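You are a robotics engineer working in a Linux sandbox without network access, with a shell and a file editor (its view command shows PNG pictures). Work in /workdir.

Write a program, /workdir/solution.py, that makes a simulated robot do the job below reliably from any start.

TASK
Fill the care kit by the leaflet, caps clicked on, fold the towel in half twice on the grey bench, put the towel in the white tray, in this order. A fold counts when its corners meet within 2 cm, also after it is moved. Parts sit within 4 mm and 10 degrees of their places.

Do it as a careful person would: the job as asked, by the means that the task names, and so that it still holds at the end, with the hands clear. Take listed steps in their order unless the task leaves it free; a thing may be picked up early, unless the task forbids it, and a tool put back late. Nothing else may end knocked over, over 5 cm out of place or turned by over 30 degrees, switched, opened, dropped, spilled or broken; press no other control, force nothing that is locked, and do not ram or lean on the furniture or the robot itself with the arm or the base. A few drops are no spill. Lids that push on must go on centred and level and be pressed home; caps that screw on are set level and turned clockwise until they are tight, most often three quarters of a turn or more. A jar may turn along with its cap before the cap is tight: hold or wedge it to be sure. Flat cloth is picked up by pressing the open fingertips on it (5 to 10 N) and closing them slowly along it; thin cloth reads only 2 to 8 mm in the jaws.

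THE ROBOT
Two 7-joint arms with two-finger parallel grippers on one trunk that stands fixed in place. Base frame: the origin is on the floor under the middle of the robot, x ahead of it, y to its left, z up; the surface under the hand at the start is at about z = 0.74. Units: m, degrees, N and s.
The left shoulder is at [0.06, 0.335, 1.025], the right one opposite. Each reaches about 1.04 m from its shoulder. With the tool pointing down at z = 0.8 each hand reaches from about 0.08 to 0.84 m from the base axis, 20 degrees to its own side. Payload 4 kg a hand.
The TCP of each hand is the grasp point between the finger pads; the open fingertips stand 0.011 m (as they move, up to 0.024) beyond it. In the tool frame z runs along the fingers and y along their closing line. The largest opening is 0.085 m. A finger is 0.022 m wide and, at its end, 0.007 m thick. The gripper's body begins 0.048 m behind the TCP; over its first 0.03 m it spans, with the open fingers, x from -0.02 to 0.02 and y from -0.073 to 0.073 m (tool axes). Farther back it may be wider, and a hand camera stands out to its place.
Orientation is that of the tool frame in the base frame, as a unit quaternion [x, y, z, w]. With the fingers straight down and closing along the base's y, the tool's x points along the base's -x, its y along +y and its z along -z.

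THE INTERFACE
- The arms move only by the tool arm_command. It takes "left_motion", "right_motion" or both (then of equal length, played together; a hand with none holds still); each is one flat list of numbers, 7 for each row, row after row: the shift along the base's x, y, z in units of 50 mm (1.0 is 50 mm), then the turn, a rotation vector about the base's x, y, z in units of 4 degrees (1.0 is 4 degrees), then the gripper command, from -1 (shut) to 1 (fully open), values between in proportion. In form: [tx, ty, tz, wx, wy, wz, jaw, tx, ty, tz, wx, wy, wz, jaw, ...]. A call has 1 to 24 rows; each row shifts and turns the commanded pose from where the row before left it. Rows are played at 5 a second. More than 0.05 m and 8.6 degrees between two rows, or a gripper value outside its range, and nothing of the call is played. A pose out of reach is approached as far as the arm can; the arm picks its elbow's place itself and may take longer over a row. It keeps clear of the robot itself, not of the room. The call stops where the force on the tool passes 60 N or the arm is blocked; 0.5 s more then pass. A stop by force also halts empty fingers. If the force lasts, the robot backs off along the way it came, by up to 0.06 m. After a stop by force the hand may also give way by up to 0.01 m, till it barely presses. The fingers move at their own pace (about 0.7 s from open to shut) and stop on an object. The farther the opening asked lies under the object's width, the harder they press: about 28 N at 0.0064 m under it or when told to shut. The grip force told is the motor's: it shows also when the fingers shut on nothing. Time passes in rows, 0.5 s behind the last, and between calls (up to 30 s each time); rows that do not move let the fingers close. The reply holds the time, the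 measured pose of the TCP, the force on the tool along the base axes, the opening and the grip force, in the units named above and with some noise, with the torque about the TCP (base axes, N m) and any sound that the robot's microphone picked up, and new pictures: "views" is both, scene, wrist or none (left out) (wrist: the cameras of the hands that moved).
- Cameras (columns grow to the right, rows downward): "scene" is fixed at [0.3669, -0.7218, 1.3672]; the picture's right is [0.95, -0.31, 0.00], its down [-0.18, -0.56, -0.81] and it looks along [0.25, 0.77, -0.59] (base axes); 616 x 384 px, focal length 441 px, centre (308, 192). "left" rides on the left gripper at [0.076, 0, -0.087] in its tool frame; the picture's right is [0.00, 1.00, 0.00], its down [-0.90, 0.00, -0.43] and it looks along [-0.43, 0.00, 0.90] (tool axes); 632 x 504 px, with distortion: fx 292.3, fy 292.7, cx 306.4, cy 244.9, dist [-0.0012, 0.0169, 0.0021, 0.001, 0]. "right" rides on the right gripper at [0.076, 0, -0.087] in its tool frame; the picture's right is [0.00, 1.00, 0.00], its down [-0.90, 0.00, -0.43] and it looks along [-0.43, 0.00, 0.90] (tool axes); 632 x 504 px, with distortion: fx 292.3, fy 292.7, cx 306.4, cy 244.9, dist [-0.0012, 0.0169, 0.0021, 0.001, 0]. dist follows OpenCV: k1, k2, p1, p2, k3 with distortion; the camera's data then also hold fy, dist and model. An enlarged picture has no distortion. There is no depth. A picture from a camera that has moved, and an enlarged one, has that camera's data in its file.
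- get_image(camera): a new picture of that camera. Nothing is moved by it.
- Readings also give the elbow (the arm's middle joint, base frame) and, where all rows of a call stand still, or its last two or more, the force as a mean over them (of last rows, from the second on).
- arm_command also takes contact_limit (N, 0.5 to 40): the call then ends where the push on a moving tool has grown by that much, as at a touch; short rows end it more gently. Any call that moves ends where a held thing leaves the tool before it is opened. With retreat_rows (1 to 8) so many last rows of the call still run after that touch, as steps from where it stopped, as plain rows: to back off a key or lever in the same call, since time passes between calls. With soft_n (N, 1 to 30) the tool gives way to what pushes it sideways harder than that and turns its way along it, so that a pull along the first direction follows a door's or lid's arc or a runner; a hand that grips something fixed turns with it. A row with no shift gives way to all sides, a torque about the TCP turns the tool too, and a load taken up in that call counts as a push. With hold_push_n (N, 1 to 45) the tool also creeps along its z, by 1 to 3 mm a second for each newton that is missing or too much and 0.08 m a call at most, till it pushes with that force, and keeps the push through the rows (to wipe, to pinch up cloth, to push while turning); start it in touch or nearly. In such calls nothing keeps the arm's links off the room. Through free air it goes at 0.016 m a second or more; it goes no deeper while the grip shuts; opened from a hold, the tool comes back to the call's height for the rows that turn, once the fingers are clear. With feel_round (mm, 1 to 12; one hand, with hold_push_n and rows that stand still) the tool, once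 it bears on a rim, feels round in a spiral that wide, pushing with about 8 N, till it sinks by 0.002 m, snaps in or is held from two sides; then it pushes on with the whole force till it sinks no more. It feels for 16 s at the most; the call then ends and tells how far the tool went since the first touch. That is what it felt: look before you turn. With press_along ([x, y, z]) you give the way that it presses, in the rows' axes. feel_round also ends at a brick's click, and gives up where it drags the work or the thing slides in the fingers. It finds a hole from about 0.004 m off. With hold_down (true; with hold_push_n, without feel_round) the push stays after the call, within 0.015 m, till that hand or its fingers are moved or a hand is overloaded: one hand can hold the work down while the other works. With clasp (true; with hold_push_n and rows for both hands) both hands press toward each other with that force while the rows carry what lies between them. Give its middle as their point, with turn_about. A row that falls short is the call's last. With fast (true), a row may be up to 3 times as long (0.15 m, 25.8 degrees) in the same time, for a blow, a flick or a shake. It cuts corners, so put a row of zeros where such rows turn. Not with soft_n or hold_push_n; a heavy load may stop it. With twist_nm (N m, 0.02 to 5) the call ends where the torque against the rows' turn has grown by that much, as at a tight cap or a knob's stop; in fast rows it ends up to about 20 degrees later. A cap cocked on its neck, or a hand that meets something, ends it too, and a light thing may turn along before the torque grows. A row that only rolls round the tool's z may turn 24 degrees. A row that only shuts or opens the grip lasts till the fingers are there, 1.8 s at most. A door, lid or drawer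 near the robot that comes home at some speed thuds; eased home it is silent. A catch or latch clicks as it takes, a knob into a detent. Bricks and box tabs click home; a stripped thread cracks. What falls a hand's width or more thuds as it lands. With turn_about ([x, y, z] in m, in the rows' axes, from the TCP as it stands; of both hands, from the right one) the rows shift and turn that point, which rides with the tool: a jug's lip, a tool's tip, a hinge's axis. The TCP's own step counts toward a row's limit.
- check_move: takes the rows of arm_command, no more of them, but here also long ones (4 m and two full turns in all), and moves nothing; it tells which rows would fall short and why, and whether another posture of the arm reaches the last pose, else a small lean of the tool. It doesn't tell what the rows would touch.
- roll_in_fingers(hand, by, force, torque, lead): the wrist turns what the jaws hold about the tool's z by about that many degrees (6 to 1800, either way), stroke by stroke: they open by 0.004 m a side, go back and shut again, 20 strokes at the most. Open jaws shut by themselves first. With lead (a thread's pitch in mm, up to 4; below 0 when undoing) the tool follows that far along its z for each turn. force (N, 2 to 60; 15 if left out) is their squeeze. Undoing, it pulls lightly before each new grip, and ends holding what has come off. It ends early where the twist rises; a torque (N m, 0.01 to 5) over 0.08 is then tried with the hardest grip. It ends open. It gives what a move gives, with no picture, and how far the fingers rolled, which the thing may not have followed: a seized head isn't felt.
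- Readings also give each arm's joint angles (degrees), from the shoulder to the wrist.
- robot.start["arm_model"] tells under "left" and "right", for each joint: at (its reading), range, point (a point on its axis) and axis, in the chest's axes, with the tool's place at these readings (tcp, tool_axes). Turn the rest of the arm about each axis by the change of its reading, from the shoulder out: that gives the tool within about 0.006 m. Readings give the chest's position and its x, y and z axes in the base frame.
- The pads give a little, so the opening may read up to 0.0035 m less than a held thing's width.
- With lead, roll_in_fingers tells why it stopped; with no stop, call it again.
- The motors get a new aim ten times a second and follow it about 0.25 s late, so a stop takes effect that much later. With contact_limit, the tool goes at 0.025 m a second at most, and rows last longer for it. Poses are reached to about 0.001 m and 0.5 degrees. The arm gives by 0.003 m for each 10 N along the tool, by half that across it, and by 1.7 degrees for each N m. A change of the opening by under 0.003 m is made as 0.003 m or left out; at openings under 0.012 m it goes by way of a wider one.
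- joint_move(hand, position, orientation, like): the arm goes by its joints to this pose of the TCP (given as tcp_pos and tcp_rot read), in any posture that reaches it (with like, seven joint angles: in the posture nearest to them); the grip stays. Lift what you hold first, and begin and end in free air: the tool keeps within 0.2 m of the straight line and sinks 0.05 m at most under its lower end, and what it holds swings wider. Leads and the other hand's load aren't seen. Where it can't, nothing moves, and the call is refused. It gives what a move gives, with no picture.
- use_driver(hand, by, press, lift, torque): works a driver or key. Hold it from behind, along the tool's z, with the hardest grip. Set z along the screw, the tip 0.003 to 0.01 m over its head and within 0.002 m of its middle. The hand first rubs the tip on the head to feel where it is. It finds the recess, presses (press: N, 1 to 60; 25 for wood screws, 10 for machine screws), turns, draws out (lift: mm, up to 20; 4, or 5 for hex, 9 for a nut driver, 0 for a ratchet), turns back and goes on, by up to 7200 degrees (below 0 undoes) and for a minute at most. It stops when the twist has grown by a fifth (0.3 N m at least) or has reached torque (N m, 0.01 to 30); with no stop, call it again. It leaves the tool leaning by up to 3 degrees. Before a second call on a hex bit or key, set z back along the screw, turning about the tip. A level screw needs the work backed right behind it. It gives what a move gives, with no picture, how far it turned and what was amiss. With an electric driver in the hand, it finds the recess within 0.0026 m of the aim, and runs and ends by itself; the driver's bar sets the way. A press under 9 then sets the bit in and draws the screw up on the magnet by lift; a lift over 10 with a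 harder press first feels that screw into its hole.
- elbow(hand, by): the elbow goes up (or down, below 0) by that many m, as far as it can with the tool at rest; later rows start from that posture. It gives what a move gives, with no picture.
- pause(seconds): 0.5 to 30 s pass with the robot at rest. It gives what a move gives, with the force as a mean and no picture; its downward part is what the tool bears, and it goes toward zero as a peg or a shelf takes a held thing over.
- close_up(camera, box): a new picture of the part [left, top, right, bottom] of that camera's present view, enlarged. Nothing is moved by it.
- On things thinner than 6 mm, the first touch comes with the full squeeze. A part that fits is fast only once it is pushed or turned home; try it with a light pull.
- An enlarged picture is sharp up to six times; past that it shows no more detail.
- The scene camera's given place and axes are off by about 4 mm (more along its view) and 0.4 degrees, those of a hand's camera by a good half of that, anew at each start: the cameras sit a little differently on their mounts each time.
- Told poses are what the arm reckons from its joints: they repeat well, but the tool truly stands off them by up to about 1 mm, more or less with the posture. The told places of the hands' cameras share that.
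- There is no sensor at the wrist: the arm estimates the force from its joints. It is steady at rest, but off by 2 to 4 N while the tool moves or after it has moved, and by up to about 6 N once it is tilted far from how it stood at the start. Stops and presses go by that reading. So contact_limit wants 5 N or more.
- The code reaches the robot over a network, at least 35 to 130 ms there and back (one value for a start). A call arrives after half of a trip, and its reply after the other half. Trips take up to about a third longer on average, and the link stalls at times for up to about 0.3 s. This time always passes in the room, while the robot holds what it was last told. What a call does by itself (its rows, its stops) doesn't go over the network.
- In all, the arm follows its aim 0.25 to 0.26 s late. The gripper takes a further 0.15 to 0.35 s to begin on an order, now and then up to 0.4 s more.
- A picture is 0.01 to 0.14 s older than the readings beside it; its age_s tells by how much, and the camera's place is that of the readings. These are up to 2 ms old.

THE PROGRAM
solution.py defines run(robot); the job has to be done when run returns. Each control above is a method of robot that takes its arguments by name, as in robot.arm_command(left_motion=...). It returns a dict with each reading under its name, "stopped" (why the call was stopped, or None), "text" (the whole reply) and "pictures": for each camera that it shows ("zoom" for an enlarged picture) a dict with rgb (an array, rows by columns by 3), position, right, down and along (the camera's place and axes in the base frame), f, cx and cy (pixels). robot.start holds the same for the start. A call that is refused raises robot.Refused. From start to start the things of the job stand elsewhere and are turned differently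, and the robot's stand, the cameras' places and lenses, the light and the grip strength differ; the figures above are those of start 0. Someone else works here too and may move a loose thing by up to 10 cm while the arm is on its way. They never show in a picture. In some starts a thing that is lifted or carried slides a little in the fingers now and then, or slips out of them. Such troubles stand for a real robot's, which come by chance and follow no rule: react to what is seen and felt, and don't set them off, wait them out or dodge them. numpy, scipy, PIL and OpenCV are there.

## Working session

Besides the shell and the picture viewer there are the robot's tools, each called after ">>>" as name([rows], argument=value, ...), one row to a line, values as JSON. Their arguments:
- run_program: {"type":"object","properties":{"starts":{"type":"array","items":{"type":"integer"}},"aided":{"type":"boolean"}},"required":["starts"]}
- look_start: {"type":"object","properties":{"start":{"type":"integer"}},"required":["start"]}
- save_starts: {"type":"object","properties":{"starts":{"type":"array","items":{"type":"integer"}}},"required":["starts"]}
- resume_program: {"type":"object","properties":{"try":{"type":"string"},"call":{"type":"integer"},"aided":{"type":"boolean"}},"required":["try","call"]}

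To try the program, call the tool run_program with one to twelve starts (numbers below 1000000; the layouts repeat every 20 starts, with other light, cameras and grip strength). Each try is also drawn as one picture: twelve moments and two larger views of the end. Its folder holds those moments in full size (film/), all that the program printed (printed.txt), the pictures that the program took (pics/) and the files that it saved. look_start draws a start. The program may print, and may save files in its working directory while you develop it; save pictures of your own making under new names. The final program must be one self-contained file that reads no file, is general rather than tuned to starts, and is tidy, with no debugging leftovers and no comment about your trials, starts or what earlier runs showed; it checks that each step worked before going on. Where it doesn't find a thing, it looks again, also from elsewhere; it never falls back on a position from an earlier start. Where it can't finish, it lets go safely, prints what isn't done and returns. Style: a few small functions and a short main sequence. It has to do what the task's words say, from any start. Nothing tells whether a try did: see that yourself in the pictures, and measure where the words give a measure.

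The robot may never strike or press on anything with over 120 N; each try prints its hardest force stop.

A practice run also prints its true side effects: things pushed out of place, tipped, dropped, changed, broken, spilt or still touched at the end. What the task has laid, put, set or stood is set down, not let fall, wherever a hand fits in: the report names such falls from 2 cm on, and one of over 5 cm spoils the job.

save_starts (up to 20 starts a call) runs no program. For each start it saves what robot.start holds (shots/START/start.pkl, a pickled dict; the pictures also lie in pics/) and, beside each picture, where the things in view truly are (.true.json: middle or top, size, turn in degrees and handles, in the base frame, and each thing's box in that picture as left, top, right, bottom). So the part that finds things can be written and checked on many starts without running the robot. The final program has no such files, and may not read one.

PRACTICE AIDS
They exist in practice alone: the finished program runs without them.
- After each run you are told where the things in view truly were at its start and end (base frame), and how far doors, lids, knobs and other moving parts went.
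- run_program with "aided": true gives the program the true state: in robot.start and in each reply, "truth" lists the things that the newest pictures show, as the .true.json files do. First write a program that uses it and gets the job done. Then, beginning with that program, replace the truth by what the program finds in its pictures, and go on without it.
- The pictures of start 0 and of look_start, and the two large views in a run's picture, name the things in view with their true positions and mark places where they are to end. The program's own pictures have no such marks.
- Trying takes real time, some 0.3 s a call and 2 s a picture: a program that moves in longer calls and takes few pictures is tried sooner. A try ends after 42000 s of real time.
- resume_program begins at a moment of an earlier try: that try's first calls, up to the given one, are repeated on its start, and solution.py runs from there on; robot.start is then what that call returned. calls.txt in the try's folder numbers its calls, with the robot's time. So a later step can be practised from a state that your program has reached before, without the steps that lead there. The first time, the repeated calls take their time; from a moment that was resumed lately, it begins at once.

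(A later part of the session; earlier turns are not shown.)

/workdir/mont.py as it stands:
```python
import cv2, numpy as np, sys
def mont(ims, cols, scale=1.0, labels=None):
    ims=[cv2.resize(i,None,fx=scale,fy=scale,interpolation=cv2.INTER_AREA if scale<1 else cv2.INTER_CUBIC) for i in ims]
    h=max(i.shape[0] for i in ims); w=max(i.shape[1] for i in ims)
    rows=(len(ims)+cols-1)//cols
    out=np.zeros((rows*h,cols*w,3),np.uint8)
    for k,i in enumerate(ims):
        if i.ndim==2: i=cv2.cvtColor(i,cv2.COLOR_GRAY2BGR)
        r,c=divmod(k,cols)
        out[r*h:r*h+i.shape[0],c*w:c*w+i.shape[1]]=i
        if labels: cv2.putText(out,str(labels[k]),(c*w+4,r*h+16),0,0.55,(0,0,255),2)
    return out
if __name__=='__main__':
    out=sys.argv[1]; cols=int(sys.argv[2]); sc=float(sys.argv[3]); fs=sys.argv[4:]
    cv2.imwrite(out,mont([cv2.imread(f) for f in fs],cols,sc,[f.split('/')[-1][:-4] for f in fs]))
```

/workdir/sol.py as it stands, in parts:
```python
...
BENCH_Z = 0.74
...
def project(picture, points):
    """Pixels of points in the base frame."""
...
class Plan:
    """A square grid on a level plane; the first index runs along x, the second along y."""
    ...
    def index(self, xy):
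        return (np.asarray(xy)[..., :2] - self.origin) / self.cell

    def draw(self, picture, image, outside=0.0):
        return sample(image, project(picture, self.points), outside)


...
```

```bash
cd /workdir && for s in 240 241 247 254 242; do echo "== $s"; awk '/KIT done/{f=1} f' runs/060_start$s/log.txt | grep -vE "^option|untwist|now " | cut -c1-170 | awk '/^FOLD1/{exit} {print}' | grep -A1 -E "^(look|drawn|off|slid|gripped|held|landed|arc)|left off|right off|edge |corner" | grep -v "^--" | sed -E 's/real[0-9]+ stop=None//; s/\|l.*w([0-9.]+) \|r.*w([0-9.]+)/ wl \1 wr \2/' | tail -32; done
```

```text
== 240
look area 0.0746 t377.6   wl 85.3 wr 85.3
      [[424, 79, 1], [405, 368, 1], [646, 384, 22], [673, 101, 24]] 0.88 0.764
   corner [([424.0, 78.0], 82, 0.84)]
flank      t393.2   wl 2.3 wr 70.5
    right off [[-25, 4, -21]] w 1.6
find       t408.5   wl 85.3 wr 1.6
   corner [([394.0, 314.0], 89, 0.69)]
slid       t416.5   wl 85.3 wr 1.6
      [[403, 155, 34], [398, 421, -20], [636, 399, 18], [583, 118, 24]] 0.78 0.775
   edge -0.002 overhang 0.017 0.017
under      t426.6   wl 79.3 wr 1.6
gripped    t431.8   wl 2.9 wr 1.6
      [[403, 155, 34], [417, 410, -7], [637, 399, 18], [583, 118, 24]] 0.78 0.775
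slid       t445.9   wl 84.0 wr 1.6
      [[402, 155, 34], [410, 411, -20], [639, 399, 19], [583, 119, 24]] 0.77 0.775
   edge 0.0 overhang 0.017 0.017
under      t455.9   wl 79.6 wr 1.6
gripped    t460.4   wl 2.1 wr 1.6
      [[403, 155, 34], [414, 409, 0], [639, 399, 18], [583, 119, 24]] 0.78 0.775
    left off [[-23, 0, 2]] w 2.1
held       t462.7   wl 2.1 wr 1.6
      [[402, 157, 54], [414, 414, 36], [638, 401, 18], [583, 119, 24]] 0.76 0.794
drawn      t477.3   wl 2.1 wr 1.6
      [[651, 111, 86], [630, 348, 73], [416, 393, 3], [404, 98, 1]] 0.83 0.826
arc        t480.3   wl 2.1 wr 1.6
      [[538, 113, 125], [521, 352, 105], [435, 392, 3], [425, 98, 1]] 0.58 0.865
arc        t482.8   wl 2.1 wr 1.6
      [[471, 111, 90], [474, 364, 67], [435, 392, 3], [425, 98, 1]] 0.53 0.83
landed     t485.4   wl 2.1 wr 1.6
      [[440, 108, 31], [447, 369, 4], [434, 391, 2], [430, 97, 1]] 0.51 0.771
off        t489.8   wl 17.9 wr 18.5
      [[431, 98, 4], [441, 366, 2], [434, 391, 3], [429, 97, 1]] 0.52 0.756
== 241
held       t356.1   wl 2.0 wr 1.7
      [[532, 50, 1], [606, 320, 20], [337, 382, 59], [335, 106, 54]] 0.82 0.799
drawn      t371.2   wl 2.0 wr 1.7
      [[367, 29, 3], [357, 320, 1], [618, 305, 51], [612, 72, 51]] 0.82 0.791
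off        t380.0   wl 17.5 wr 18.5
      [[366, 27, 2], [362, 317, 1], [594, 322, 19], [603, 34, 12]] 0.87 0.759
look area 0.0747 t393.5   wl 85.1 wr 85.1
      [[366, 27, 2], [362, 317, 1], [594, 322, 19], [603, 34, 11]] 0.87 0.759
   corner [([363.0, 28.0], 78, 0.67)]
flank      t408.4   wl 2.3 wr 70.3
    right off [[-25, 9, -23]] w 1.7
find       t424.0   wl 85.1 wr 1.7
   corner [([347.0, 270.0], 83, 0.23)]
slid       t432.0   wl 85.1 wr 1.7
      [[349, 105, 32], [351, 373, -21], [582, 350, 16], [505, 73, 13]] 0.75 0.777
   edge -0.006 overhang 0.019 0.019
under      t442.0   wl 79.2 wr 1.7
gripped    t446.8   wl 2.0 wr 1.7
      [[350, 104, 32], [361, 366, -9], [580, 351, 16], [505, 73, 13]] 0.75 0.777
    left off [[-17, -10, 1]] w 2.0
held       t449.1   wl 2.0 wr 1.7
      [[349, 103, 50], [363, 370, 32], [576, 355, 16], [507, 75, 13]] 0.75 0.794
drawn      t464.1   wl 2.0 wr 1.7
      [[597, 63, 85], [574, 307, 70], [365, 345, 4], [351, 52, 1]] 0.82 0.825
arc        t467.1   wl 2.0 wr 1.7
      [[482, 64, 126], [468, 312, 100], [385, 345, 4], [371, 51, 1]] 0.57 0.866
arc        t469.5   wl 2.0 wr 1.7
      [[416, 65, 91], [428, 323, 61], [383, 345, 4], [372, 52, 1]] 0.55 0.831
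landed     t472.2   wl 2.0 wr 1.7
      [[383, 61, 28], [403, 322, 2], [382, 345, 4], [372, 51, 1]] 0.52 0.768
off        t476.4   wl 17.5 wr 18.5
      [[377, 51, 15], [398, 326, 2], [383, 345, 4], [372, 51, 1]] 0.52 0.756
== 247
held       t373.2   wl 2.0 wr 1.6
      [[631, -59, 1], [689, 177, 6], [450, 280, 56], [447, 6, 54]] 0.74 0.799
drawn      t387.7   wl 2.0 wr 1.6
      [[467, -71, 7], [451, 212, 1], [719, 206, 46], [715, -32, 50]] 0.83 0.79
off        t396.5   wl 17.9 wr 17.5
      [[469, -69, 7], [452, 213, 1], [747, 240, 1], [762, -45, 2]] 0.99 0.759
look area 0.0842 t401.6   wl 84.6 wr 84.6
      [[469, -69, 7], [452, 213, 1], [747, 240, 1], [762, -45, 2]] 0.99 0.759
   corner [([466.0, -69.0], 75, 0.53)]
flank      t416.7   wl 2.3 wr 69.8
    right off [[-28, -1, -23]] w 1.6
find       t431.6   wl 85.0 wr 1.6
   corner [([431.0, 170.0], 92, 0.85)]
slid       t439.3   wl 85.0 wr 1.6
      [[448, 11, 40], [451, 261, -27], [742, 240, 1], [670, -46, 2]] 0.89 0.78
   edge -0.002 overhang 0.012 0.012
under      t449.4   wl 79.2 wr 1.6
gripped    t454.1   wl 2.0 wr 1.6
      [[448, 10, 40], [464, 267, -9], [742, 241, 1], [670, -46, 2]] 0.91 0.78
    left off [[-18, -11, -1]] w 2.0
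held       t456.4   wl 2.0 wr 1.6
      [[449, 11, 59], [467, 274, 28], [736, 246, 1], [673, -42, 2]] 0.88 0.799
drawn      t470.9   wl 2.0 wr 1.6
      [[701, -39, 89], [674, 205, 68], [468, 253, 4], [453, -40, 1]] 0.83 0.829
arc        t473.9   wl 2.0 wr 1.6
      [[586, -36, 129], [568, 211, 99], [488, 253, 4], [472, -40, 1]] 0.57 0.869
arc        t476.3   wl 2.0 wr 1.6
      [[521, -25, 96], [530, 231, 62], [481, 254, 4], [476, -39, 1]] 0.55 0.836
landed     t478.9   wl 2.0 wr 1.6
      [[493, -26, 37], [501, 236, 2], [480, 255, 5], [478, -39, 1]] 0.51 0.777
off        t483.2   wl 17.9 wr 17.5
      [[482, -42, 10], [493, 244, 3], [480, 255, 4], [478, -39, 1]] 0.51 0.762
== 254
held       t474.1   wl 1.9 wr 1.9
      [[535, 175, 5], [592, 318, 5], [371, 381, 56], [374, 103, 49]] 0.64 0.8
drawn      t488.9   wl 1.9 wr 1.9
      [[373, 49, 4], [379, 333, 2], [632, 305, 54], [640, 70, 50]] 0.89 0.794
off        t493.3   wl 18.1 wr 17.8
      [[373, 49, 4], [379, 333, 2], [676, 330, 7], [605, 49, 8]] 0.93 0.76
look area 0.0791 t498.5   wl 85.1 wr 85.1
      [[373, 49, 4], [379, 333, 2], [676, 330, 7], [605, 48, 7]] 0.93 0.76
   corner [([373.0, 49.0], 83, 0.88)]
flank      t512.9   wl 2.2 wr 71.8
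    right off [[-26, 0, -27]] w 1.5
find       t527.5   wl 85.1 wr 1.5
   corner [([365.0, 284.0], 100, 0.5)]
slid       t535.3   wl 85.1 wr 1.5
      [[368, 109, 43], [369, 366, -25], [654, 334, 7], [516, 78, 8]] 0.8 0.783
   edge -0.004 overhang 0.02 0.02
under      t545.2   wl 79.2 wr 1.5
gripped    t549.9   wl 1.9 wr 1.5
      [[368, 108, 42], [375, 378, 0], [654, 335, 7], [516, 78, 7]] 0.8 0.782
    left off [[-23, -5, -14]] w 1.9
held       t552.1   wl 1.9 wr 1.5
      [[368, 108, 61], [375, 379, 45], [649, 339, 7], [518, 79, 8]] 0.78 0.801
drawn      t566.4   wl 1.9 wr 1.5
      [[624, 61, 89], [600, 312, 78], [390, 345, 4], [377, 50, 1]] 0.81 0.829
arc        t569.4   wl 1.9 wr 1.5
      [[510, 60, 127], [493, 313, 106], [411, 344, 4], [399, 50, 1]] 0.57 0.867
arc        t571.8   wl 1.9 wr 1.5
      [[448, 59, 93], [450, 320, 67], [411, 344, 4], [399, 50, 1]] 0.54 0.833
landed     t574.4   wl 1.9 wr 1.5
      [[416, 58, 35], [426, 327, 6], [410, 343, 4], [401, 49, 1]] 0.52 0.775
off        t579.0   wl 18.1 wr 17.8
      [[409, 44, 9], [412, 330, 4], [410, 343, 4], [401, 49, 1]] 0.52 0.756
== 242
held       t353.4   wl 2.0 wr 1.5
      [[525, -2, 1], [573, 194, 1], [356, 331, 55], [358, 56, 52]] 0.69 0.797
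drawn      t368.5   wl 1.5 wr 1.5
      [[396, -14, 8], [381, 272, 1], [644, 252, 53], [644, 19, 45]] 0.82 0.793
off        t377.5   wl 17.7 wr 17.7
      [[394, -17, 9], [385, 268, 1], [624, 273, 19], [642, -10, 24]] 0.88 0.764
look area 0.0750 t382.7   wl 85.2 wr 85.2
      [[394, -17, 9], [385, 268, 1], [624, 273, 19], [642, -10, 24]] 0.88 0.764
   corner [([390.0, -19.0], 73, 0.47)]
flank      t398.0   wl 2.4 wr 70.0
    right off [[-29, -1, -23]] w 1.5
find       t413.6   wl 84.8 wr 1.5
   corner [([368.0, 215.0], 88, 0.91)]
slid       t421.8   wl 84.8 wr 1.5
      [[369, 62, 43], [378, 311, -27], [607, 291, 17], [525, 21, 20]] 0.75 0.783
   edge 0.0 overhang 0.014 0.014
under      t431.8   wl 78.9 wr 1.5
gripped    t436.4   wl 2.0 wr 1.5
      [[369, 61, 42], [376, 332, 3], [608, 291, 17], [525, 21, 20]] 0.77 0.782
    left off [[-29, -4, -19]] w 2.0
held       t438.6   wl 2.0 wr 1.5
      [[368, 61, 60], [379, 335, 47], [603, 297, 18], [528, 23, 20]] 0.74 0.8
drawn      t453.4   wl 2.0 wr 1.5
      [[615, 14, 92], [602, 265, 86], [391, 296, 4], [377, 3, 1]] 0.8 0.832
arc        t456.4   wl 2.0 wr 1.5
      [[505, 14, 129], [493, 271, 116], [413, 296, 4], [398, 3, 1]] 0.56 0.869
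arc        t458.9   wl 2.0 wr 1.5
      [[446, 18, 96], [447, 285, 79], [412, 296, 4], [398, 4, 1]] 0.52 0.836
landed     t461.5   wl 2.0 wr 1.5
      [[411, 16, 35], [419, 292, 17], [412, 296, 4], [399, 3, 1]] 0.51 0.775
off        t470.3   wl 17.7 wr 17.7
      [[400, 4, 10], [408, 291, 1], [412, 296, 1], [399, 3, 1]] 0.51 0.756
```

```bash
cd /workdir && cat z2.py; cat pv2.py; ls runs/060_start241/*.pkl
```

```text
"""z2.py ncols width  RUN_start:tag:cam[:w] ...  (tag may be regex; cam scene/left/right; w = wide picture)"""
import sys,glob,pickle,re,numpy as np,cv2
from sol import project
cols,W=int(sys.argv[1]),int(sys.argv[2]); tiles=[]
for a in sys.argv[3:]:
    run,tag,cams,*w=a.split(':')
    r,ss=run.split('_')
    for s in ss.split(','):
      for f in sorted(glob.glob(f'runs/{r}_start{s}/snap_*.pkl')):
        name=f.split('snap_')[-1][:-4]
        if not re.fullmatch(r'(\d+_)?('+tag+')(_\\w+)?',name): continue
        d=pickle.load(open(f,'rb'))
        for cam in cams.split(','):
            p=d['wide' if w else 'zoom'].get(cam)
            if p is None: continue
            im=p['rgb'][:,:,::-1].copy(); k=W/im.shape[1]; im=cv2.resize(im,(W,int(W*0.8)),interpolation=cv2.INTER_AREA); ky=im.shape[0]/p['rgb'].shape[0]
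            for j,(u,v) in enumerate(project(p,d['corners'])):
                if abs(u)<5000 and abs(v)<5000: cv2.circle(im,(int(u*k),int(v*ky)),2,[(0,0,255),(0,255,0),(255,0,0),(255,0,255)][j],-1)
            cv2.putText(im,f'{s} {name} {cam[0]}',(3,12),0,0.42,(0,0,0),3); cv2.putText(im,f'{s} {name} {cam[0]}',(3,12),0,0.42,(255,255,255),1)
            tiles.append(im)
while len(tiles)%cols: tiles.append(tiles[0]*0)
cv2.imwrite('viz/a.png',np.vstack([np.hstack(tiles[i:i+cols]) for i in range(0,len(tiles),cols)]))
print(len(tiles))
"""pv2.py ncols width half 'RUN_s1,s2:tagregex:cam:cornerindex|m[:nth]' : plan views round one own corner"""
import sys,glob,pickle,re,numpy as np,cv2
from sol import *
cols,W,half=int(sys.argv[1]),int(sys.argv[2]),float(sys.argv[3]); tiles=[]
for a in sys.argv[4:]:
    run,tag,cam,which,*lim=a.split(':'); r,ss=run.split('_')
    for s in ss.split(','):
        fs=[f for f in sorted(glob.glob(f'runs/{r}_start{s}/snap_*.pkl')) if re.fullmatch(r'(\d+_)?('+tag+')',f.split('snap_')[-1][:-4])]
        if lim: fs=[fs[int(k)] for k in lim[0].split(',') if -len(fs)<=int(k)<len(fs)]
        for f in fs:
            d=pickle.load(open(f,'rb')); c=d['corners']; p=d['zoom'].get(cam) or d['wide'].get(cam)
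            if p is None: continue
            ctr=c.mean(0) if which=='m' else c[int(which)]
            plan=Plan(ctr,half,2*half/W,BENCH_Z+0.003); im=plan.draw(p,p['rgb'])[::-1,::-1,::-1][:W,:W].copy()
            for j,k in enumerate(c):
                pp=p['position']; g=pp+(k-pp)*(plan.z-pp[2])/(k[2]-pp[2]); i,jj=plan.size-1-plan.index(g)
                if abs(i)<5000 and abs(jj)<5000: cv2.circle(im,(int(jj),int(i)),2,[(0,0,255),(0,255,0),(255,0,0),(255,0,255)][j],-1)
            t=f"{s} {f.split('snap_')[-1][:-4]} z{((c[:,2]-.74)*1000).round().astype(int).tolist()}"; cv2.putText(im,t,(3,12),0,0.42,(0,0,0),3); cv2.putText(im,t,(3,12),0,0.42,(255,255,255),1); tiles.append(im)
while len(tiles)%cols: tiles.append(tiles[0]*0)
cv2.imwrite('viz/a.png',np.vstack([np.hstack(tiles[i:i+cols]) for i in range(0,len(tiles),cols)])); print(len(tiles))
runs/060_start241/snap_00_look.pkl
runs/060_start241/snap_01_lifted.pkl
runs/060_start241/snap_02_look.pkl
runs/060_start241/snap_03_find.pkl
runs/060_start241/snap_04_rightgrip.pkl
runs/060_start241/snap_05_find.pkl
runs/060_start241/snap_06_find.pkl
runs/060_start241/snap_07_gripped.pkl
runs/060_start241/snap_08_lifted.pkl
runs/060_start241/snap_09_off.pkl
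runs/060_start241/snap_10_look.pkl
runs/060_start241/snap_11_find.pkl
runs/060_start241/snap_12_rightgrip.pkl
runs/060_start241/snap_13_find.pkl
runs/060_start241/snap_14_find.pkl
runs/060_start241/snap_15_gripped.pkl
runs/060_start241/snap_16_lifted.pkl
runs/060_start241/snap_17_arc.pkl
runs/060_start241/snap_18_arc.pkl
runs/060_start241/snap_19_off.pkl
runs/060_start241/snap_20_FOLD1.pkl
runs/060_start241/snap_21_find.pkl
runs/060_start241/snap_22_find.pkl
runs/060_start241/snap_23_find.pkl
runs/060_start241/snap_24_gripped.pkl
runs/060_start241/snap_25_over.pkl
runs/060_start241/snap_26_off.pkl
runs/060_start241/snap_27_find.pkl
runs/060_start241/snap_28_FOLD2.pkl
runs/060_start241/snap_29_find.pkl
runs/060_start241/snap_30_gripped.pkl
runs/060_start241/snap_31_offered.pkl
runs/060_start241/snap_32_combed.pkl
runs/060_start241/snap_33_passed.pkl
runs/060_start241/snap_34_bent.pkl
runs/060_start241/snap_35_laid.pkl
runs/060_start241/snap_36_off.pkl
runs/060_start241/snap_37_END.pkl
```

```bash
cd /workdir && cat > pv3.py <<'E'
"""pv3.py cols width half RUN corner 'tagregex' from to starts... : plan views (left camera) round an own corner, for snaps between two tags"""
import sys,glob,pickle,re,numpy as np,cv2
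from sol import *
cols,W,half=int(sys.argv[1]),int(sys.argv[2]),float(sys.argv[3]); run,which=sys.argv[4],sys.argv[5]; tiles=[]
for a in sys.argv[6:]:
    s,ns=a.split(':')
    for n in ns.split(','):
        raw=n.endswith('r'); f=glob.glob(f'runs/{run}_start{s}/snap_{int(n.rstrip("r")):02d}_*.pkl')[0]
        d=pickle.load(open(f,'rb')); c=d['corners']; p=d['wide'].get('left')
        if p is None: tiles.append(np.zeros((W,W,3),np.uint8)); continue
        ctr=c.mean(0) if which=='m' else c[int(which)]
        if raw:
            u=project(p,ctr); h=int(half*p['f']/np.linalg.norm(ctr-p['position'])); M=np.array([[W/2/h,0,W/2-u[0]*W/2/h],[0,W/2/h,W/2-u[1]*W/2/h]])
            im=cv2.warpAffine(p['rgb'][:,:,::-1].copy(),M,(W,W),flags=cv2.INTER_CUBIC); pts=project(p,c)@M[:,:2].T+M[:,2]
        else:
            plan=Plan(ctr,half,2*half/W,BENCH_Z+0.003); im=plan.draw(p,p['rgb'])[::-1,::-1,::-1][:W,:W].copy(); pp=p['position']
            pts=[(plan.size-1-plan.index(pp+(k-pp)*(plan.z-pp[2])/(k[2]-pp[2])))[::-1] for k in c]
        for j,(u,v) in enumerate(pts):
            if abs(u)<5000 and abs(v)<5000: cv2.circle(im,(int(u),int(v)),2,[(0,0,255),(0,255,0),(255,0,0),(255,0,255)][j],-1)
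        t=f"{s} {f.split('snap_')[-1][:-4]} z{((c[:,2]-.74)*1000).round().astype(int).tolist()}"; cv2.putText(im,t,(3,12),0,0.4,(0,0,0),3); cv2.putText(im,t,(3,12),0,0.4,(255,255,255),1); tiles.append(im)
while len(tiles)%cols: tiles.append(tiles[0]*0)
cv2.imwrite('viz/a.png',np.vstack([np.hstack(tiles[i:i+cols]) for i in range(0,len(tiles),cols)])); print(len(tiles))
E
for s in 240 247 254 242; do echo $s $(ls runs/060_start$s/*.pkl | sed 's/.*snap_//; s/.pkl//' | head -32 | tr '\n' ' '); done
python3 pv3.py 5 300 0.09 060 1 241:02,10,13,14,15r 240:02,10,13,14,15r 247:02,10,13,14,15r 242:02,10,13,14,15r
```

```text
240 00_look 01_lifted 02_look 03_find 04_rightgrip 05_find 06_find 07_gripped 08_lifted 09_off 10_look 11_find 12_rightgrip 13_find 14_find 15_gripped 16_find 17_gripped 18_lifted 19_arc 20_arc 21_off 22_FOLD1 23_find 24_find 25_find 26_gripped 27_over 28_off 29_find 30_FOLD2 31_find
247 00_look 01_lifted 02_look 03_find 04_rightgrip 05_find 06_find 07_gripped 08_lifted 09_off 10_look 11_find 12_rightgrip 13_find 14_find 15_gripped 16_lifted 17_arc 18_arc 19_off 20_FOLD1 21_find 22_find 23_find 24_gripped 25_over 26_off 27_find 28_FOLD2 29_find 30_gripped 31_offered
254 00_look 01_lifted 02_look 03_find 04_rightgrip 05_look 06_lifted 07_look 08_lifted 09_look 10_find 11_rightgrip 12_find 13_find 14_gripped 15_lifted 16_off 17_look 18_find 19_rightgrip 20_find 21_find 22_gripped 23_lifted 24_arc 25_arc 26_off 27_FOLD1 28_find 29_find 30_find 31_gripped
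242 00_look 01_lifted 02_look 03_find 04_rightgrip 05_find 06_find 07_gripped 08_lifted 09_off 10_look 11_find 12_rightgrip 13_find 14_find 15_gripped 16_lifted 17_arc 18_arc 19_off 20_FOLD1 21_find 22_find 23_find 24_gripped 25_over 26_off 27_find 28_FOLD2 29_find 30_gripped 31_offered
20
```

View /workdir/viz/a.png

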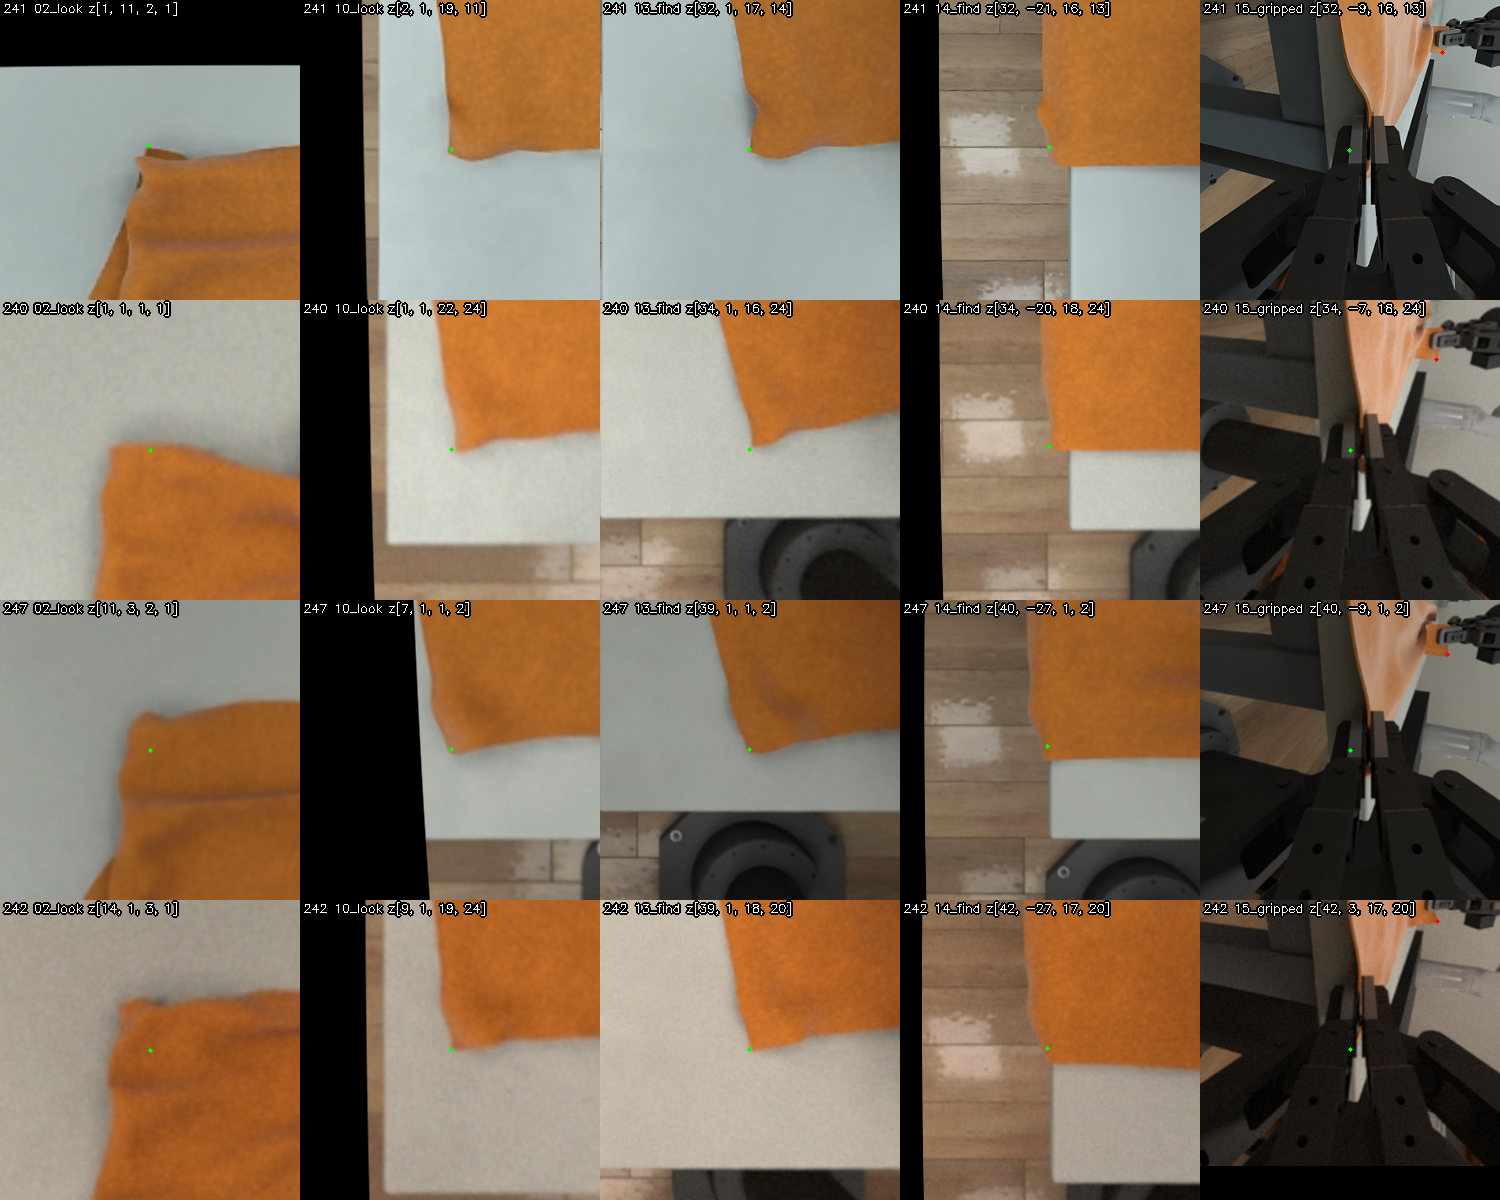

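```bash
cd /workdir && awk '/KIT done/{f=1} f' runs/060_start243/log.txt | grep -vE "untwist|now " | sed -E 's/real[0-9]+ stop=None//; s/\|l.*w([0-9.]+) \|r.*w([0-9.]+)/ wl \1 wr \2/' | grep -A1 -E "^(look|drawn|slid|gripped|rightgrip|Beginning|option)|left off|right off|edge |corner|flank \[|tip err" | grep -v "^--" | cut -c1-190 | head -120; echo $(ls runs/060_start243/*.pkl | sed 's/.*snap_//; s/.pkl//')
```

```text
look area 0.0229 t275.0   wl 85.1 wr 85.1
      [[701, 18, 1], [673, 116, 1], [528, 81, 1], [565, -4, 1]] 0.29 0.83
option -0.06 [695.0, 74.0] 107 0.103 {'left': 180, 'right': -15} True
   corner [([732.0, 39.0], 80, 0.19)]
pressed    t283.7   wl 44.5 wr 44.5
drawn      t305.4   wl 2.9 wr 4.8
      [[619, 10, 70], [628, 199, 31], [390, 222, 2], [426, -69, 1]] 0.76 0.817
look area 0.0709 t315.1   wl 83.5 wr 85.1
      [[635, 5, 19], [639, 196, 1], [390, 222, 2], [428, -68, 1]] 0.83 0.766
   corner [([428.0, -69.0], 85, 0.91)]
flank      t330.9   wl 10.4 wr 70.4
   flank [12.0, 8.0, -21.0] 11.1
   tip err [-3, 17, -6]
Beginning anew: the right hand did not get the corner
look area 0.0595 t342.8   wl 82.9 wr 84.5
      [[582, -60, 13], [624, 147, 1], [384, 177, 2], [494, -76, 16]] 0.71 0.778
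option 2.27 [426.0, 88.0] 103 0.158 {'left': 180, 'right': 0} True
   corner [([385.0, 179.0], 91, 0.98)]
pressed    t350.8   wl 44.8 wr 44.8
drawn      t368.6   wl 2.4 wr 2.9
      [[361, -67, 9], [398, 213, 4], [611, 203, 46], [562, -5, 9]] 0.81 0.809
look area 0.0753 t377.7   wl 83.2 wr 85.1
      [[362, -66, 9], [400, 213, 4], [630, 201, 12], [563, -8, 3]] 0.89 0.763
   corner [([361.0, -66.0], 79, 0.71)]
flank      t392.7   wl 2.9 wr 70.4
   flank [-28.0, -7.0, -28.0] 2.0
   tip err [-3, 11, -23]
rightgrip  t399.6   wl 2.9 wr 1.6
      [[378, -115, 62], [381, 156, 5], [609, 147, 9], [487, -28, 40]] 0.63 0.874
    right off [[-18, 1, -46], [90, -3, 31]] w 1.6
find       t407.9   wl 84.8 wr 1.6
   corner [([384.0, 161.0], 94, 0.25)]
slid       t416.7   wl 84.5 wr 1.9
      [[409, 45, 55], [387, 312, 77], [598, 330, 7], [507, 135, 2]] 0.65 0.831
   edge -0.052 overhang 0.008 0.008
Beginning anew: the left hand did not get the towel's edge
look area 0.0524 t433.0   wl 84.8 wr 85.1
      [[424, 20, 4], [349, 289, 1], [572, 335, -8], [505, 132, 2]] 0.65 0.763
option -1.09 [505.0, 90.0] 38 0.168 {'left': 180, 'right': 180} True
   corner [([425.0, 17.0], 70, 0.09)]
pressed    t440.3   wl 44.8 wr 44.5
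drawn      t462.0   wl 3.2 wr 3.2
      [[622, -1, 62], [407, 90, 1], [467, 316, 3], [587, 214, 69]] 0.65 0.821
look area 0.0673 t470.2   wl 85.1 wr 85.1
      [[665, -6, 14], [407, 90, 1], [473, 299, 3], [627, 192, 2]] 0.8 0.759
option 2.52 [454.0, 201.0] 73 0.193 {'left': 180, 'right': 180} True
   corner [([402.0, 100.0], 98, 0.06)]
pressed    t478.6   wl 45.1 wr 44.8
drawn      t497.4   wl 3.2 wr 3.2
      [[393, -20, 1], [620, -6, 64], [621, 211, 61], [388, 234, 1]] 0.72 0.819
look area 0.0691 t507.1   wl 82.9 wr 84.8
      [[405, -30, 1], [657, -1, 29], [672, 212, 18], [398, 229, 1]] 0.82 0.769
   corner [([410.0, -34.0], 79, 0.55)]
flank      t522.7   wl 1.9 wr 70.1
   flank [-6.0, -17.0, -26.0] 0.1
   tip err [-1, 1, 0]
rightgrip  t529.9   wl 1.9 wr 1.9
      [[431, -71, 46], [569, -54, 25], [653, 149, 10], [385, 181, 1]] 0.63 0.856
    right off [[-27, 1, -26]] w 1.9
find       t537.9   wl 85.1 wr 1.9
   corner [([379.0, 194.0], 82, 0.85)]
slid       t546.2   wl 85.1 wr 1.9
      [[401, 56, 41], [578, 35, 26], [664, 235, 12], [402, 311, -25]] 0.7 0.782
   edge 0.0 overhang 0.015 0.015
under      t556.2   wl 79.2 wr 1.9
gripped    t561.0   wl 0.0 wr 1.9
      [[401, 55, 41], [578, 35, 26], [664, 235, 12], [401, 311, -25]] 0.7 0.782
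slid       t576.0   wl 84.5 wr 1.9
      [[401, 55, 41], [578, 37, 26], [664, 238, 12], [400, 312, -26]] 0.7 0.782
   edge 0.0 overhang 0.014 0.014
under      t586.0   wl 78.4 wr 1.9
gripped    t590.8   wl 0.0 wr 1.9
      [[401, 55, 41], [578, 37, 26], [664, 238, 12], [400, 311, -26]] 0.69 0.782
slid       t605.4   wl 84.5 wr 1.9
      [[401, 55, 41], [578, 41, 26], [663, 243, 12], [398, 314, -26]] 0.7 0.782
   edge -0.0 overhang 0.015 0.015
under      t615.5   wl 78.4 wr 1.9
gripped    t620.5   wl 10.4 wr 1.9
      [[401, 55, 41], [578, 41, 26], [660, 246, 12], [405, 318, -15]] 0.69 0.782
Beginning anew: the left hand did not get the towel's edge
look area 0.0593 t631.5   wl 85.1 wr 85.1
      [[399, 44, 1], [578, 41, 26], [660, 246, 12], [394, 314, -21]] 0.71 0.767
option 3.35 [608.0, 160.0] 68 0.227 {'left': 180, 'right': 180} True
   corner [([669.0, 269.0], 66, 0.04)]
   corner [([578.0, 33.0], 86, 0.77)]
pressed    t638.7   wl 44.0 wr 44.8
drawn      t657.6   wl 6.1 wr 9.9
      [[395, -21, 1], [626, 9, 82], [631, 251, 51], [382, 246, 1]] 0.76 0.822
look area 0.0715 t665.6   wl 84.8 wr 84.8
      [[398, -20, 1], [676, 17, 22], [674, 240, 4], [389, 250, 1]] 0.85 0.767
   corner [([401.0, -22.0], 77, 0.62)]
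flank      t681.1   wl 2.4 wr 70.4
   flank [2.0, -9.0, -7.0] 0.1
   tip err [0, 1, 0]
rightgrip  t688.9   wl 2.4 wr 1.9
      [[429, -49, 63], [587, -43, 23], [648, 170, 7], [378, 201, 1]] 0.64 0.861
    right off [[-26, 0, -25]] w 1.9
find       t697.0   wl 85.1 wr 1.9
   corner [([372.0, 214.0], 84, 0.9)]
slid       t705.0   wl 85.1 wr 1.9
      [[401, 57, 39], [566, 26, 23], [662, 228, 7], [402, 313, -26]] 0.68 0.779
   edge 0.0 overhang 0.016 0.016
under      t715.0   wl 79.2 wr 1.9
gripped    t719.6   wl 1.9 wr 1.9
      [[401, 57, 39], [566, 26, 23], [662, 228, 7], [410, 325, -10]] 0.67 0.779
    left off [[-26, -14, -8]] w 1.9
held       t721.9   wl 1.9 wr 1.9
drawn      t736.6   wl 1.9 wr 1.9
      [[665, 14, 48], [400, 15, 9], [411, 308, 5], [651, 245, 45]] 0.88 0.788
look area 0.0818 t750.7   wl 85.1 wr 85.1
      [[685, -15, 10], [394, 15, 5], [416, 306, 5], [704, 255, 14]] 0.94 0.756
00_look 01_lifted 02_look 03_find 04_look 05_lifted 06_look 07_find 08_rightgrip 09_find 10_find 11_look 12_lifted 13_look 14_lifted 15_look 16_find 17_rightgrip 18_find 19_find 20_gripped 21_find 22_gripped 23_find 24_gripped 25_look 26_lifted 27_look 28_find 29_rightgrip 30_find 31_find 32_gripped 33_lifted 34_off
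```

```bash
cd /workdir && awk '/^orange lid/{f=1} f' runs/060_start244/log.txt | grep -v "found" | cut -c1-200 | head -70; ls runs/060_start244/ runs/060_start244/pics | tail -50 | tr '\n' ' '
```

```text
orange lid
  grip [0.007, 116.4945, 0.0]
  see orange lid 0.65 0.98
  see orange lid 0.58 0.98
  route [0.032, 0.046]
  see orange lid 0.1 0.07
  route [0.046, 0.032]
  MOVED orange grease lid [0.42, -0.425, 0.761] [0.435, -0.419, 0.749] -66.0 -73.0 180 t 184.5 tcp [0.4113, -0.4332, 0.8769]
survey [0.4724, -0.3331, 338.8729] [ 0.9  0.4 -0.8 -2.1  1.6  0.9] 0.94
orange lid
  grip [0.0118, 215.2367, 0.0]
  see orange lid 0.67 0.99
  see orange lid 0.59 0.99
  route [0.028, 0.046]
!! stopped in row 7 (right hand): the held thing left the tool; the commanded pose is now the measured one {'right': [0.439, -0.245, 0.816, 215.237, 0.0, 0.0, 0.026]}
survey [0.4724, -0.3334, 338.9161] [ 0.4  0.7 -0.6 -0.9  3.6  1. ] 0.96
orange lid
  grip [0.0115, 214.0739, 0.0]
  see orange lid 0.66 0.99
  see orange lid 0.59 0.99
  route [0.028, 0.046]
  see orange lid 0.5 0.99
  tray [ 0.1 -0.1  0. ] 0.64
  see grease pot 0.44 0.37
  aim [[-0.0, 1.1, -0.5], [-0.4, -0.3, 0.0]]
  aimerr [-0.5, 0.1] 180
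  above 0.0061
  felt
  tray [ 0.2  0.4 -0. ] 0.8
  see orange lid 0.59 0.86
survey [0.4725, -0.3333, 338.9826] [ 0.6  1.3 -0.4  1.1  3.  -0.5] 0.95
orange lid
  grip [0.0109, 243.4831, 0.0]
  see orange lid 0.06 0.08
survey [0.4726, -0.3333, 338.8816] [ 0.6  0.6 -0.7 -0.8  2.4  1.2] 0.93
Not done: fill the kit, fold the towel twice, put the towel in the tray (the orange lid is not in its place).
124_right.json 124_right.png 127_right.json 127_right.png 128_right.json 128_right.png 129_right.json 129_right.png 130_right.json 130_right.png 131_right.json 131_right.png 133_right.json 133_right.png 134_right.json 134_right.png 136_right.json 136_right.png 139_right.json 139_right.png 146_right.json 146_right.png 154_right.json 154_right.png 155_right.json 155_right.png 156_right.json 156_right.png 157_right.json 157_right.png 158_right.json 158_right.png 159_right.json 159_right.png 161_right.json 161_right.png 163_right.json 163_right.png 165_right.json 165_right.png 166_right.json 166_right.png 168_right.json 168_right.png 169_right.json 169_right.png 170_right.json 170_right.png 171_right.json 171_right.png 
```

```bash
cd /workdir && grep -n "" runs/060_start244/calls.txt | sed -n '85,125p' | cut -c1-150; ls runs/060_start244/pics/*.png | sed 's/.*\///' | tr '\n' ' '
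```

```text
85:85 186.2 s arm_command
86:86 187.6 s arm_command
87:87 190.9 s arm_command
88:88 194.3 s arm_command
89:89 195.9 s arm_command
90:90 197.6 s arm_command
91:91 200.7 s arm_command
92:92 206.7 s arm_command
93:93 207.8 s arm_command
94:94 210.6 s arm_command
95:95 212.7 s arm_command
96:96 214.5 s arm_command
97:97 215.7 s arm_command
98:98 217.2 s arm_command
99:99 219.0 s arm_command
100:100 220.9 s arm_command
101:101 224.3 s arm_command
102:102 227.6 s arm_command
103:103 229.0 s arm_command
104:104 231.3 s arm_command
105:105 235.2 s arm_command
106:106 241.6 s arm_command
107:107 242.9 s arm_command
108:108 245.7 s arm_command
109:109 247.8 s arm_command
110:110 250.8 s arm_command
111:111 251.8 s arm_command
112:112 253.3 s arm_command
113:113 270.5 s arm_command
114:114 272.1 s arm_command
115:115 273.2 s arm_command
116:116 274.8 s arm_command
117:117 276.5 s arm_command
118:118 277.6 s arm_command
119:119 280.5 s arm_command
120:120 282.7 s arm_command
121:121 283.8 s arm_command
122:122 285.2 s arm_command
123:123 287.7 s arm_command
124:124 291.1 s arm_command
125:125 294.4 s arm_command
000_left.png 000_right.png 000_scene.png 001_right.png 002_right.png 004_right.png 005_right.png 006_right.png 008_right.png 009_right.png 012_right.png 015_right.png 020_right.png 021_right.png 024_right.png 027_right.png 032_right.png 033_right.png 036_right.png 038_right.png 044_right.png 045_right.png 047_right.png 050_right.png 055_right.png 056_right.png 059_right.png 061_right.png 066_right.png 068_right.png 070_right.png 073_right.png 078_right.png 079_right.png 082_right.png 084_right.png 092_right.png 098_right.png 100_right.png 103_right.png 104_right.png 108_right.png 110_right.png 111_right.png 112_right.png 114_right.png 115_right.png 116_right.png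 117_right.png 120_right.png 122_right.png 124_right.png 127_right.png 128_right.png 129_right.png 130_right.png 131_right.png 133_right.png 134_right.png 136_right.png 139_right.png 146_right.png 154_right.png 155_right.png 156_right.png 157_right.png 158_right.png 159_right.png 161_right.png 163_right.png 165_right.png 166_right.png 168_right.png 169_right.png 170_right.png 171_right.png 
```

```bash
cd /workdir && python3 - <<'E'
import json
for l in open('runs/060_start244/joints.jsonl'):
    r=json.loads(l)
    if 160<r['t']<190: print(r['t'],r['rows'],r['opt'],r['right']['p'],r['right']['w'],r['right']['f'],r['stop'])
E
sed -n '74,85p' runs/060_start244/calls.txt; python3 mont.py viz/a.png 3 0.8 runs/060_start244/pics/{100,103,104,108,110,111}_right.png
```

```text
162.1 16 {'contact_limit': 30} [0.4969, -0.2692, 0.8317] 0.0 [-2.6, -0.1, 4.0] stopped in row 12 (right hand): the force on the tool changed by as much as was asked; the commanded pose now lies on the row's line, as far along as the tool got
163.3 3 {} [0.4954, -0.2693, 0.8759] 0.0 [-1.5, 1.6, -1.7] None
166.1 11 {'views': 'wrist'} [0.4118, -0.4337, 0.8762] 0.0477 [-1.8, -1.2, 0.2] None
167.3 2 {} [0.411, -0.4341, 0.8188] 0.0477 [-1.2, -0.9, -1.2] None
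170.1 6 {'views': 'wrist', 'contact_limit': 10} [0.4118, -0.4339, 0.7687] 0.0477 [-0.8, 0.1, -1.7] None
171.7 1 {} [0.4119, -0.4338, 0.7689] 0.0323 [-0.8, 0.0, -1.3] None
175.3 15 {'views': 'wrist'} [0.4371, -0.2448, 0.8141] 0.032 [-0.2, 0.1, -1.0] None
178.9 14 {'views': 'wrist'} [0.4119, -0.4331, 0.7992] 0.032 [-2.2, 1.6, -0.7] None
181.8 10 {'contact_limit': 7} [0.4122, -0.4334, 0.7648] 0.032 [-2.2, 1.9, 1.8] stopped in row 10 (right hand): the force on the tool changed by as much as was asked; the commanded pose now lies on the row's line, as far along as the tool got
182.8 1 {} [0.4124, -0.4333, 0.7646] 0.0477 [0.4, 0.3, -0.6] None
184.5 6 {'views': 'wrist'} [0.4113, -0.4332, 0.8769] 0.0467 [-0.1, -0.3, -0.1] None
186.2 4 {} [0.4117, -0.4334, 0.9517] 0.0467 [-2.5, 0.0, -1.8] None
187.6 4 {'views': 'wrist'} [0.476, -0.3494, 0.9904] 0.0467 [-0.1, 0.9, -1.1] None
74 162.1 s arm_command
75 163.3 s arm_command
76 166.1 s arm_command
77 167.3 s arm_command
78 170.1 s arm_command
79 171.7 s arm_command
80 175.3 s arm_command
81 178.9 s arm_command
82 181.8 s arm_command
83 182.8 s arm_command
84 184.5 s arm_command
85 186.2 s arm_command
```

View /workdir/viz/a.png

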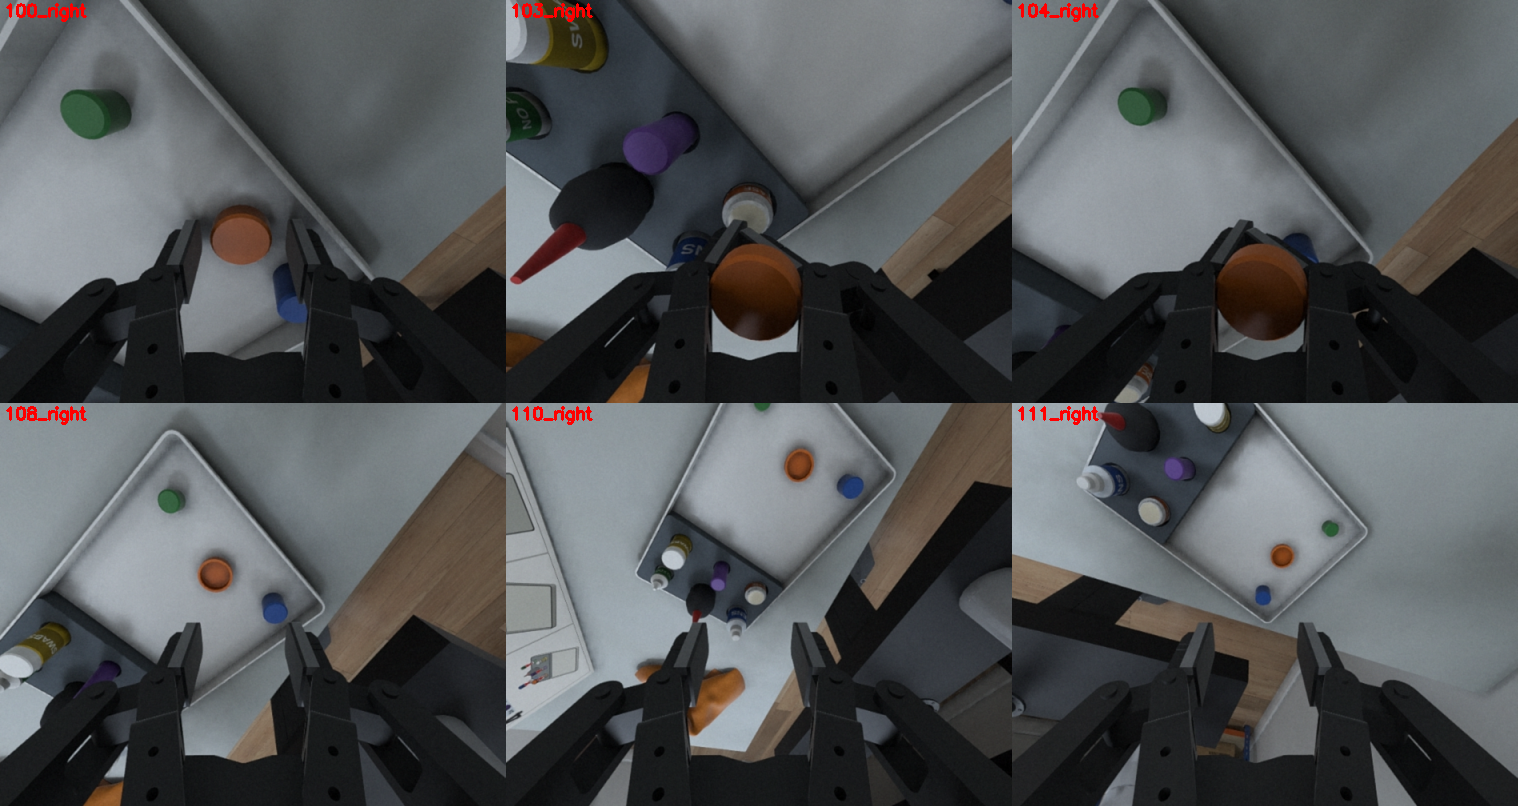

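```bash
cd /workdir && cat pf.py; for s in 240 241 242 243 245 247 248 249 252 253 254; do echo $s $(awk '/KIT done/{f=1} f' runs/060_start$s/log.txt | grep -E "^flank|flank \[|tip err|^rightgrip|right off|Beginning" | sed -E 's/^flank +t.*\|l.*w([0-9.]+) \|r.*/wl\1/; s/^rightgrip.*//; s/Beginning.*/FAIL/' | tr -d ' ' | uniq | tr '\n' ' ' | sed 's/\.0//g' | cut -c1-330); done
```

```text
"""pf.py cols width RUN_start:k,k.. : the zoom pairs of the k-th look for the hanging corner"""
import sys,glob,re,cv2,numpy as np
cols,W=int(sys.argv[1]),int(sys.argv[2]); tiles=[]
for a in sys.argv[3:]:
    run,ks=a.split(':'); r,s=run.split('_'); F=sorted(glob.glob(f'runs/{r}_start{s}/pics/*.png')); N=[f.split('_')[-1][:-4] for f in F]
    hits=[i for i in range(len(F)-3) if N[i:i+4]==['right','zoom','right','zoom']]
    for k in map(int,ks.split(',')):
      if k<len(hits):
        for f in (F[hits[k]+1],F[hits[k]+3]):
            im=cv2.resize(cv2.imread(f),(W,int(W*0.8)),interpolation=cv2.INTER_AREA); t=f"{s} #{k}"
            cv2.putText(im,t,(3,12),0,0.42,(0,0,0),3); cv2.putText(im,t,(3,12),0,0.42,(255,255,255),1); tiles.append(im)
while len(tiles)%cols: tiles.append(tiles[0]*0)
cv2.imwrite('viz/a.png',np.vstack([np.hstack(tiles[i:i+cols]) for i in range(0,len(tiles),cols)])); print(len(tiles))
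240 wl2.1 flank[17,-6,-15]0.2 tiperr[0,-1,1] rightoff[[-25,9,-22]]w1.6 wl2.3 flank[-7,-15,-10]0.2 tiperr[0,-1,1] rightoff[[-25,4,-21]]w1.6 rightoff[[-25,0,-12],[-17,-2,10],[-24,-1,-14],[-23,1,-11]]w4.7
241 wl2.6 flank[4,-5,-10]0.1 tiperr[-2,1,-1] rightoff[[-26,6,-25]]w1.7 wl2.3 flank[-4,-15,-9]0.2 tiperr[-1,1,0] rightoff[[-25,9,-23]]w1.7 rightoff[[-23,0,-22],[-4,0,0],[-13,-1,-16],[-24,5,-16]]w4.3
242 wl8.8 flank[14,-8,-13]0.2 tiperr[-2,-2,0] rightoff[[-25,2,-21]]w1.5 wl2.4 flank[-16,-11,3]0 tiperr[0,-2,-2] rightoff[[-29,-1,-23]]w1.5 rightoff[[-19,0,-19],[-22,-1,-18],[-16,-2,-17],[-19,1,-17]]w4.1
243 wl10.4 flank[12,8,-21]11.1 tiperr[-3,17,-6] FAIL wl2.9 flank[-28,-7,-28]2 tiperr[-3,11,-23] rightoff[[-18,1,-46],[90,-3,31]]w1.6 FAIL wl1.9 flank[-6,-17,-26]0.1 tiperr[-1,1,0] rightoff[[-27,1,-26]]w1.9 FAIL wl2.4 flank[2,-9,-7]0.1 tiperr[0,1,0] rightoff[[-26,0,-25]]w1.9
245 wl2 flank[23,-9,-15]0 tiperr[-2,0,-1] rightoff[[-23,1,-22]]w1.7 wl2.5 flank[-17,-6,-14]0.6 tiperr[-3,4,-10] rightoff[[-26,0,-33]]w1.7 rightoff[[-25,1,-25],[-16,0,-15],[-11,-1,-22],[-24,7,-19]]w3.9
247 wl10.5 flank[3,-2,-12]0 tiperr[1,1,0] rightoff[[-29,1,-24]]w1.6 wl2.3 flank[-6,-12,-7]0.1 tiperr[1,0,1] rightoff[[-28,-1,-23]]w1.6 rightoff[[-28,0,-19],[-2,-2,-6],[-16,-3,-19],[-20,0,-15]]w4.3
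248 wl2.2 flank[16,-6,-15]0.1 tiperr[0,1,1] rightoff[[-29,7,-22]]w1.4 wl2.5 flank[-14,-9,-10]0.8 tiperr[-2,5,-8] rightoff[[-24,1,-32]]w1.4 rightoff[[-28,1,-22],[-12,0,-23],[-10,-1,-27],[-25,5,-20]]w4
249 wl2.1 flank[12,-6,-13]0 tiperr[2,-1,0] rightoff[[-25,8,-21]]w1.8 wl2.4 flank[-0,-15,-6]0.1 tiperr[3,-2,0] rightoff[[-34,3,-19]]w1.8 rightoff[[-27,1,-16],[-10,-1,-7],[-21,-2,-15],[-24,7,-15]]w4.6
252 wl2.2 flank[10,-7,-15]0.2 tiperr[0,-1,-1] rightoff[[-25,4,-21]]w1.5 wl2.2 flank[2,-4,26]0 tiperr[0,-2,0] rightoff[[-24,-1,-22]]w1.5 rightoff[[-27,1,-12],[-14,0,-22],[-19,-1,-13],[-20,1,-16]]w4.1
253 wl2.3 flank[7,13,-19]12 tiperr[-2,17,-7] FAIL wl2.3 flank[-11,-19,-18]0.1 tiperr[1,-1,-1] rightoff[[-31,1,-23]]w1.6 wl2.1 flank[18,-11,-26]0.1 tiperr[1,0,1] rightoff[[-26,1,-22]]w2.1 rightoff[[-21,0,-14],[-17,-2,-20],[-22,-1,-18],[-5,0,-14]]w4.4
254 wl2.2 flank[35,1,-13]0.1 tiperr[-3,-2,1] FAIL wl2.2 flank[14,-9,-36]0 tiperr[-1,-2,0] rightoff[[-25,7,-22]]w1.9 wl2.2 flank[-13,-12,-6]1.8 tiperr[0,3,-5] rightoff[[-26,0,-27]]w1.5 rightoff[[-13,0,-14],[-24,-1,-9],[-6,-1,-17],[-16,1,-7]]w4.1
```

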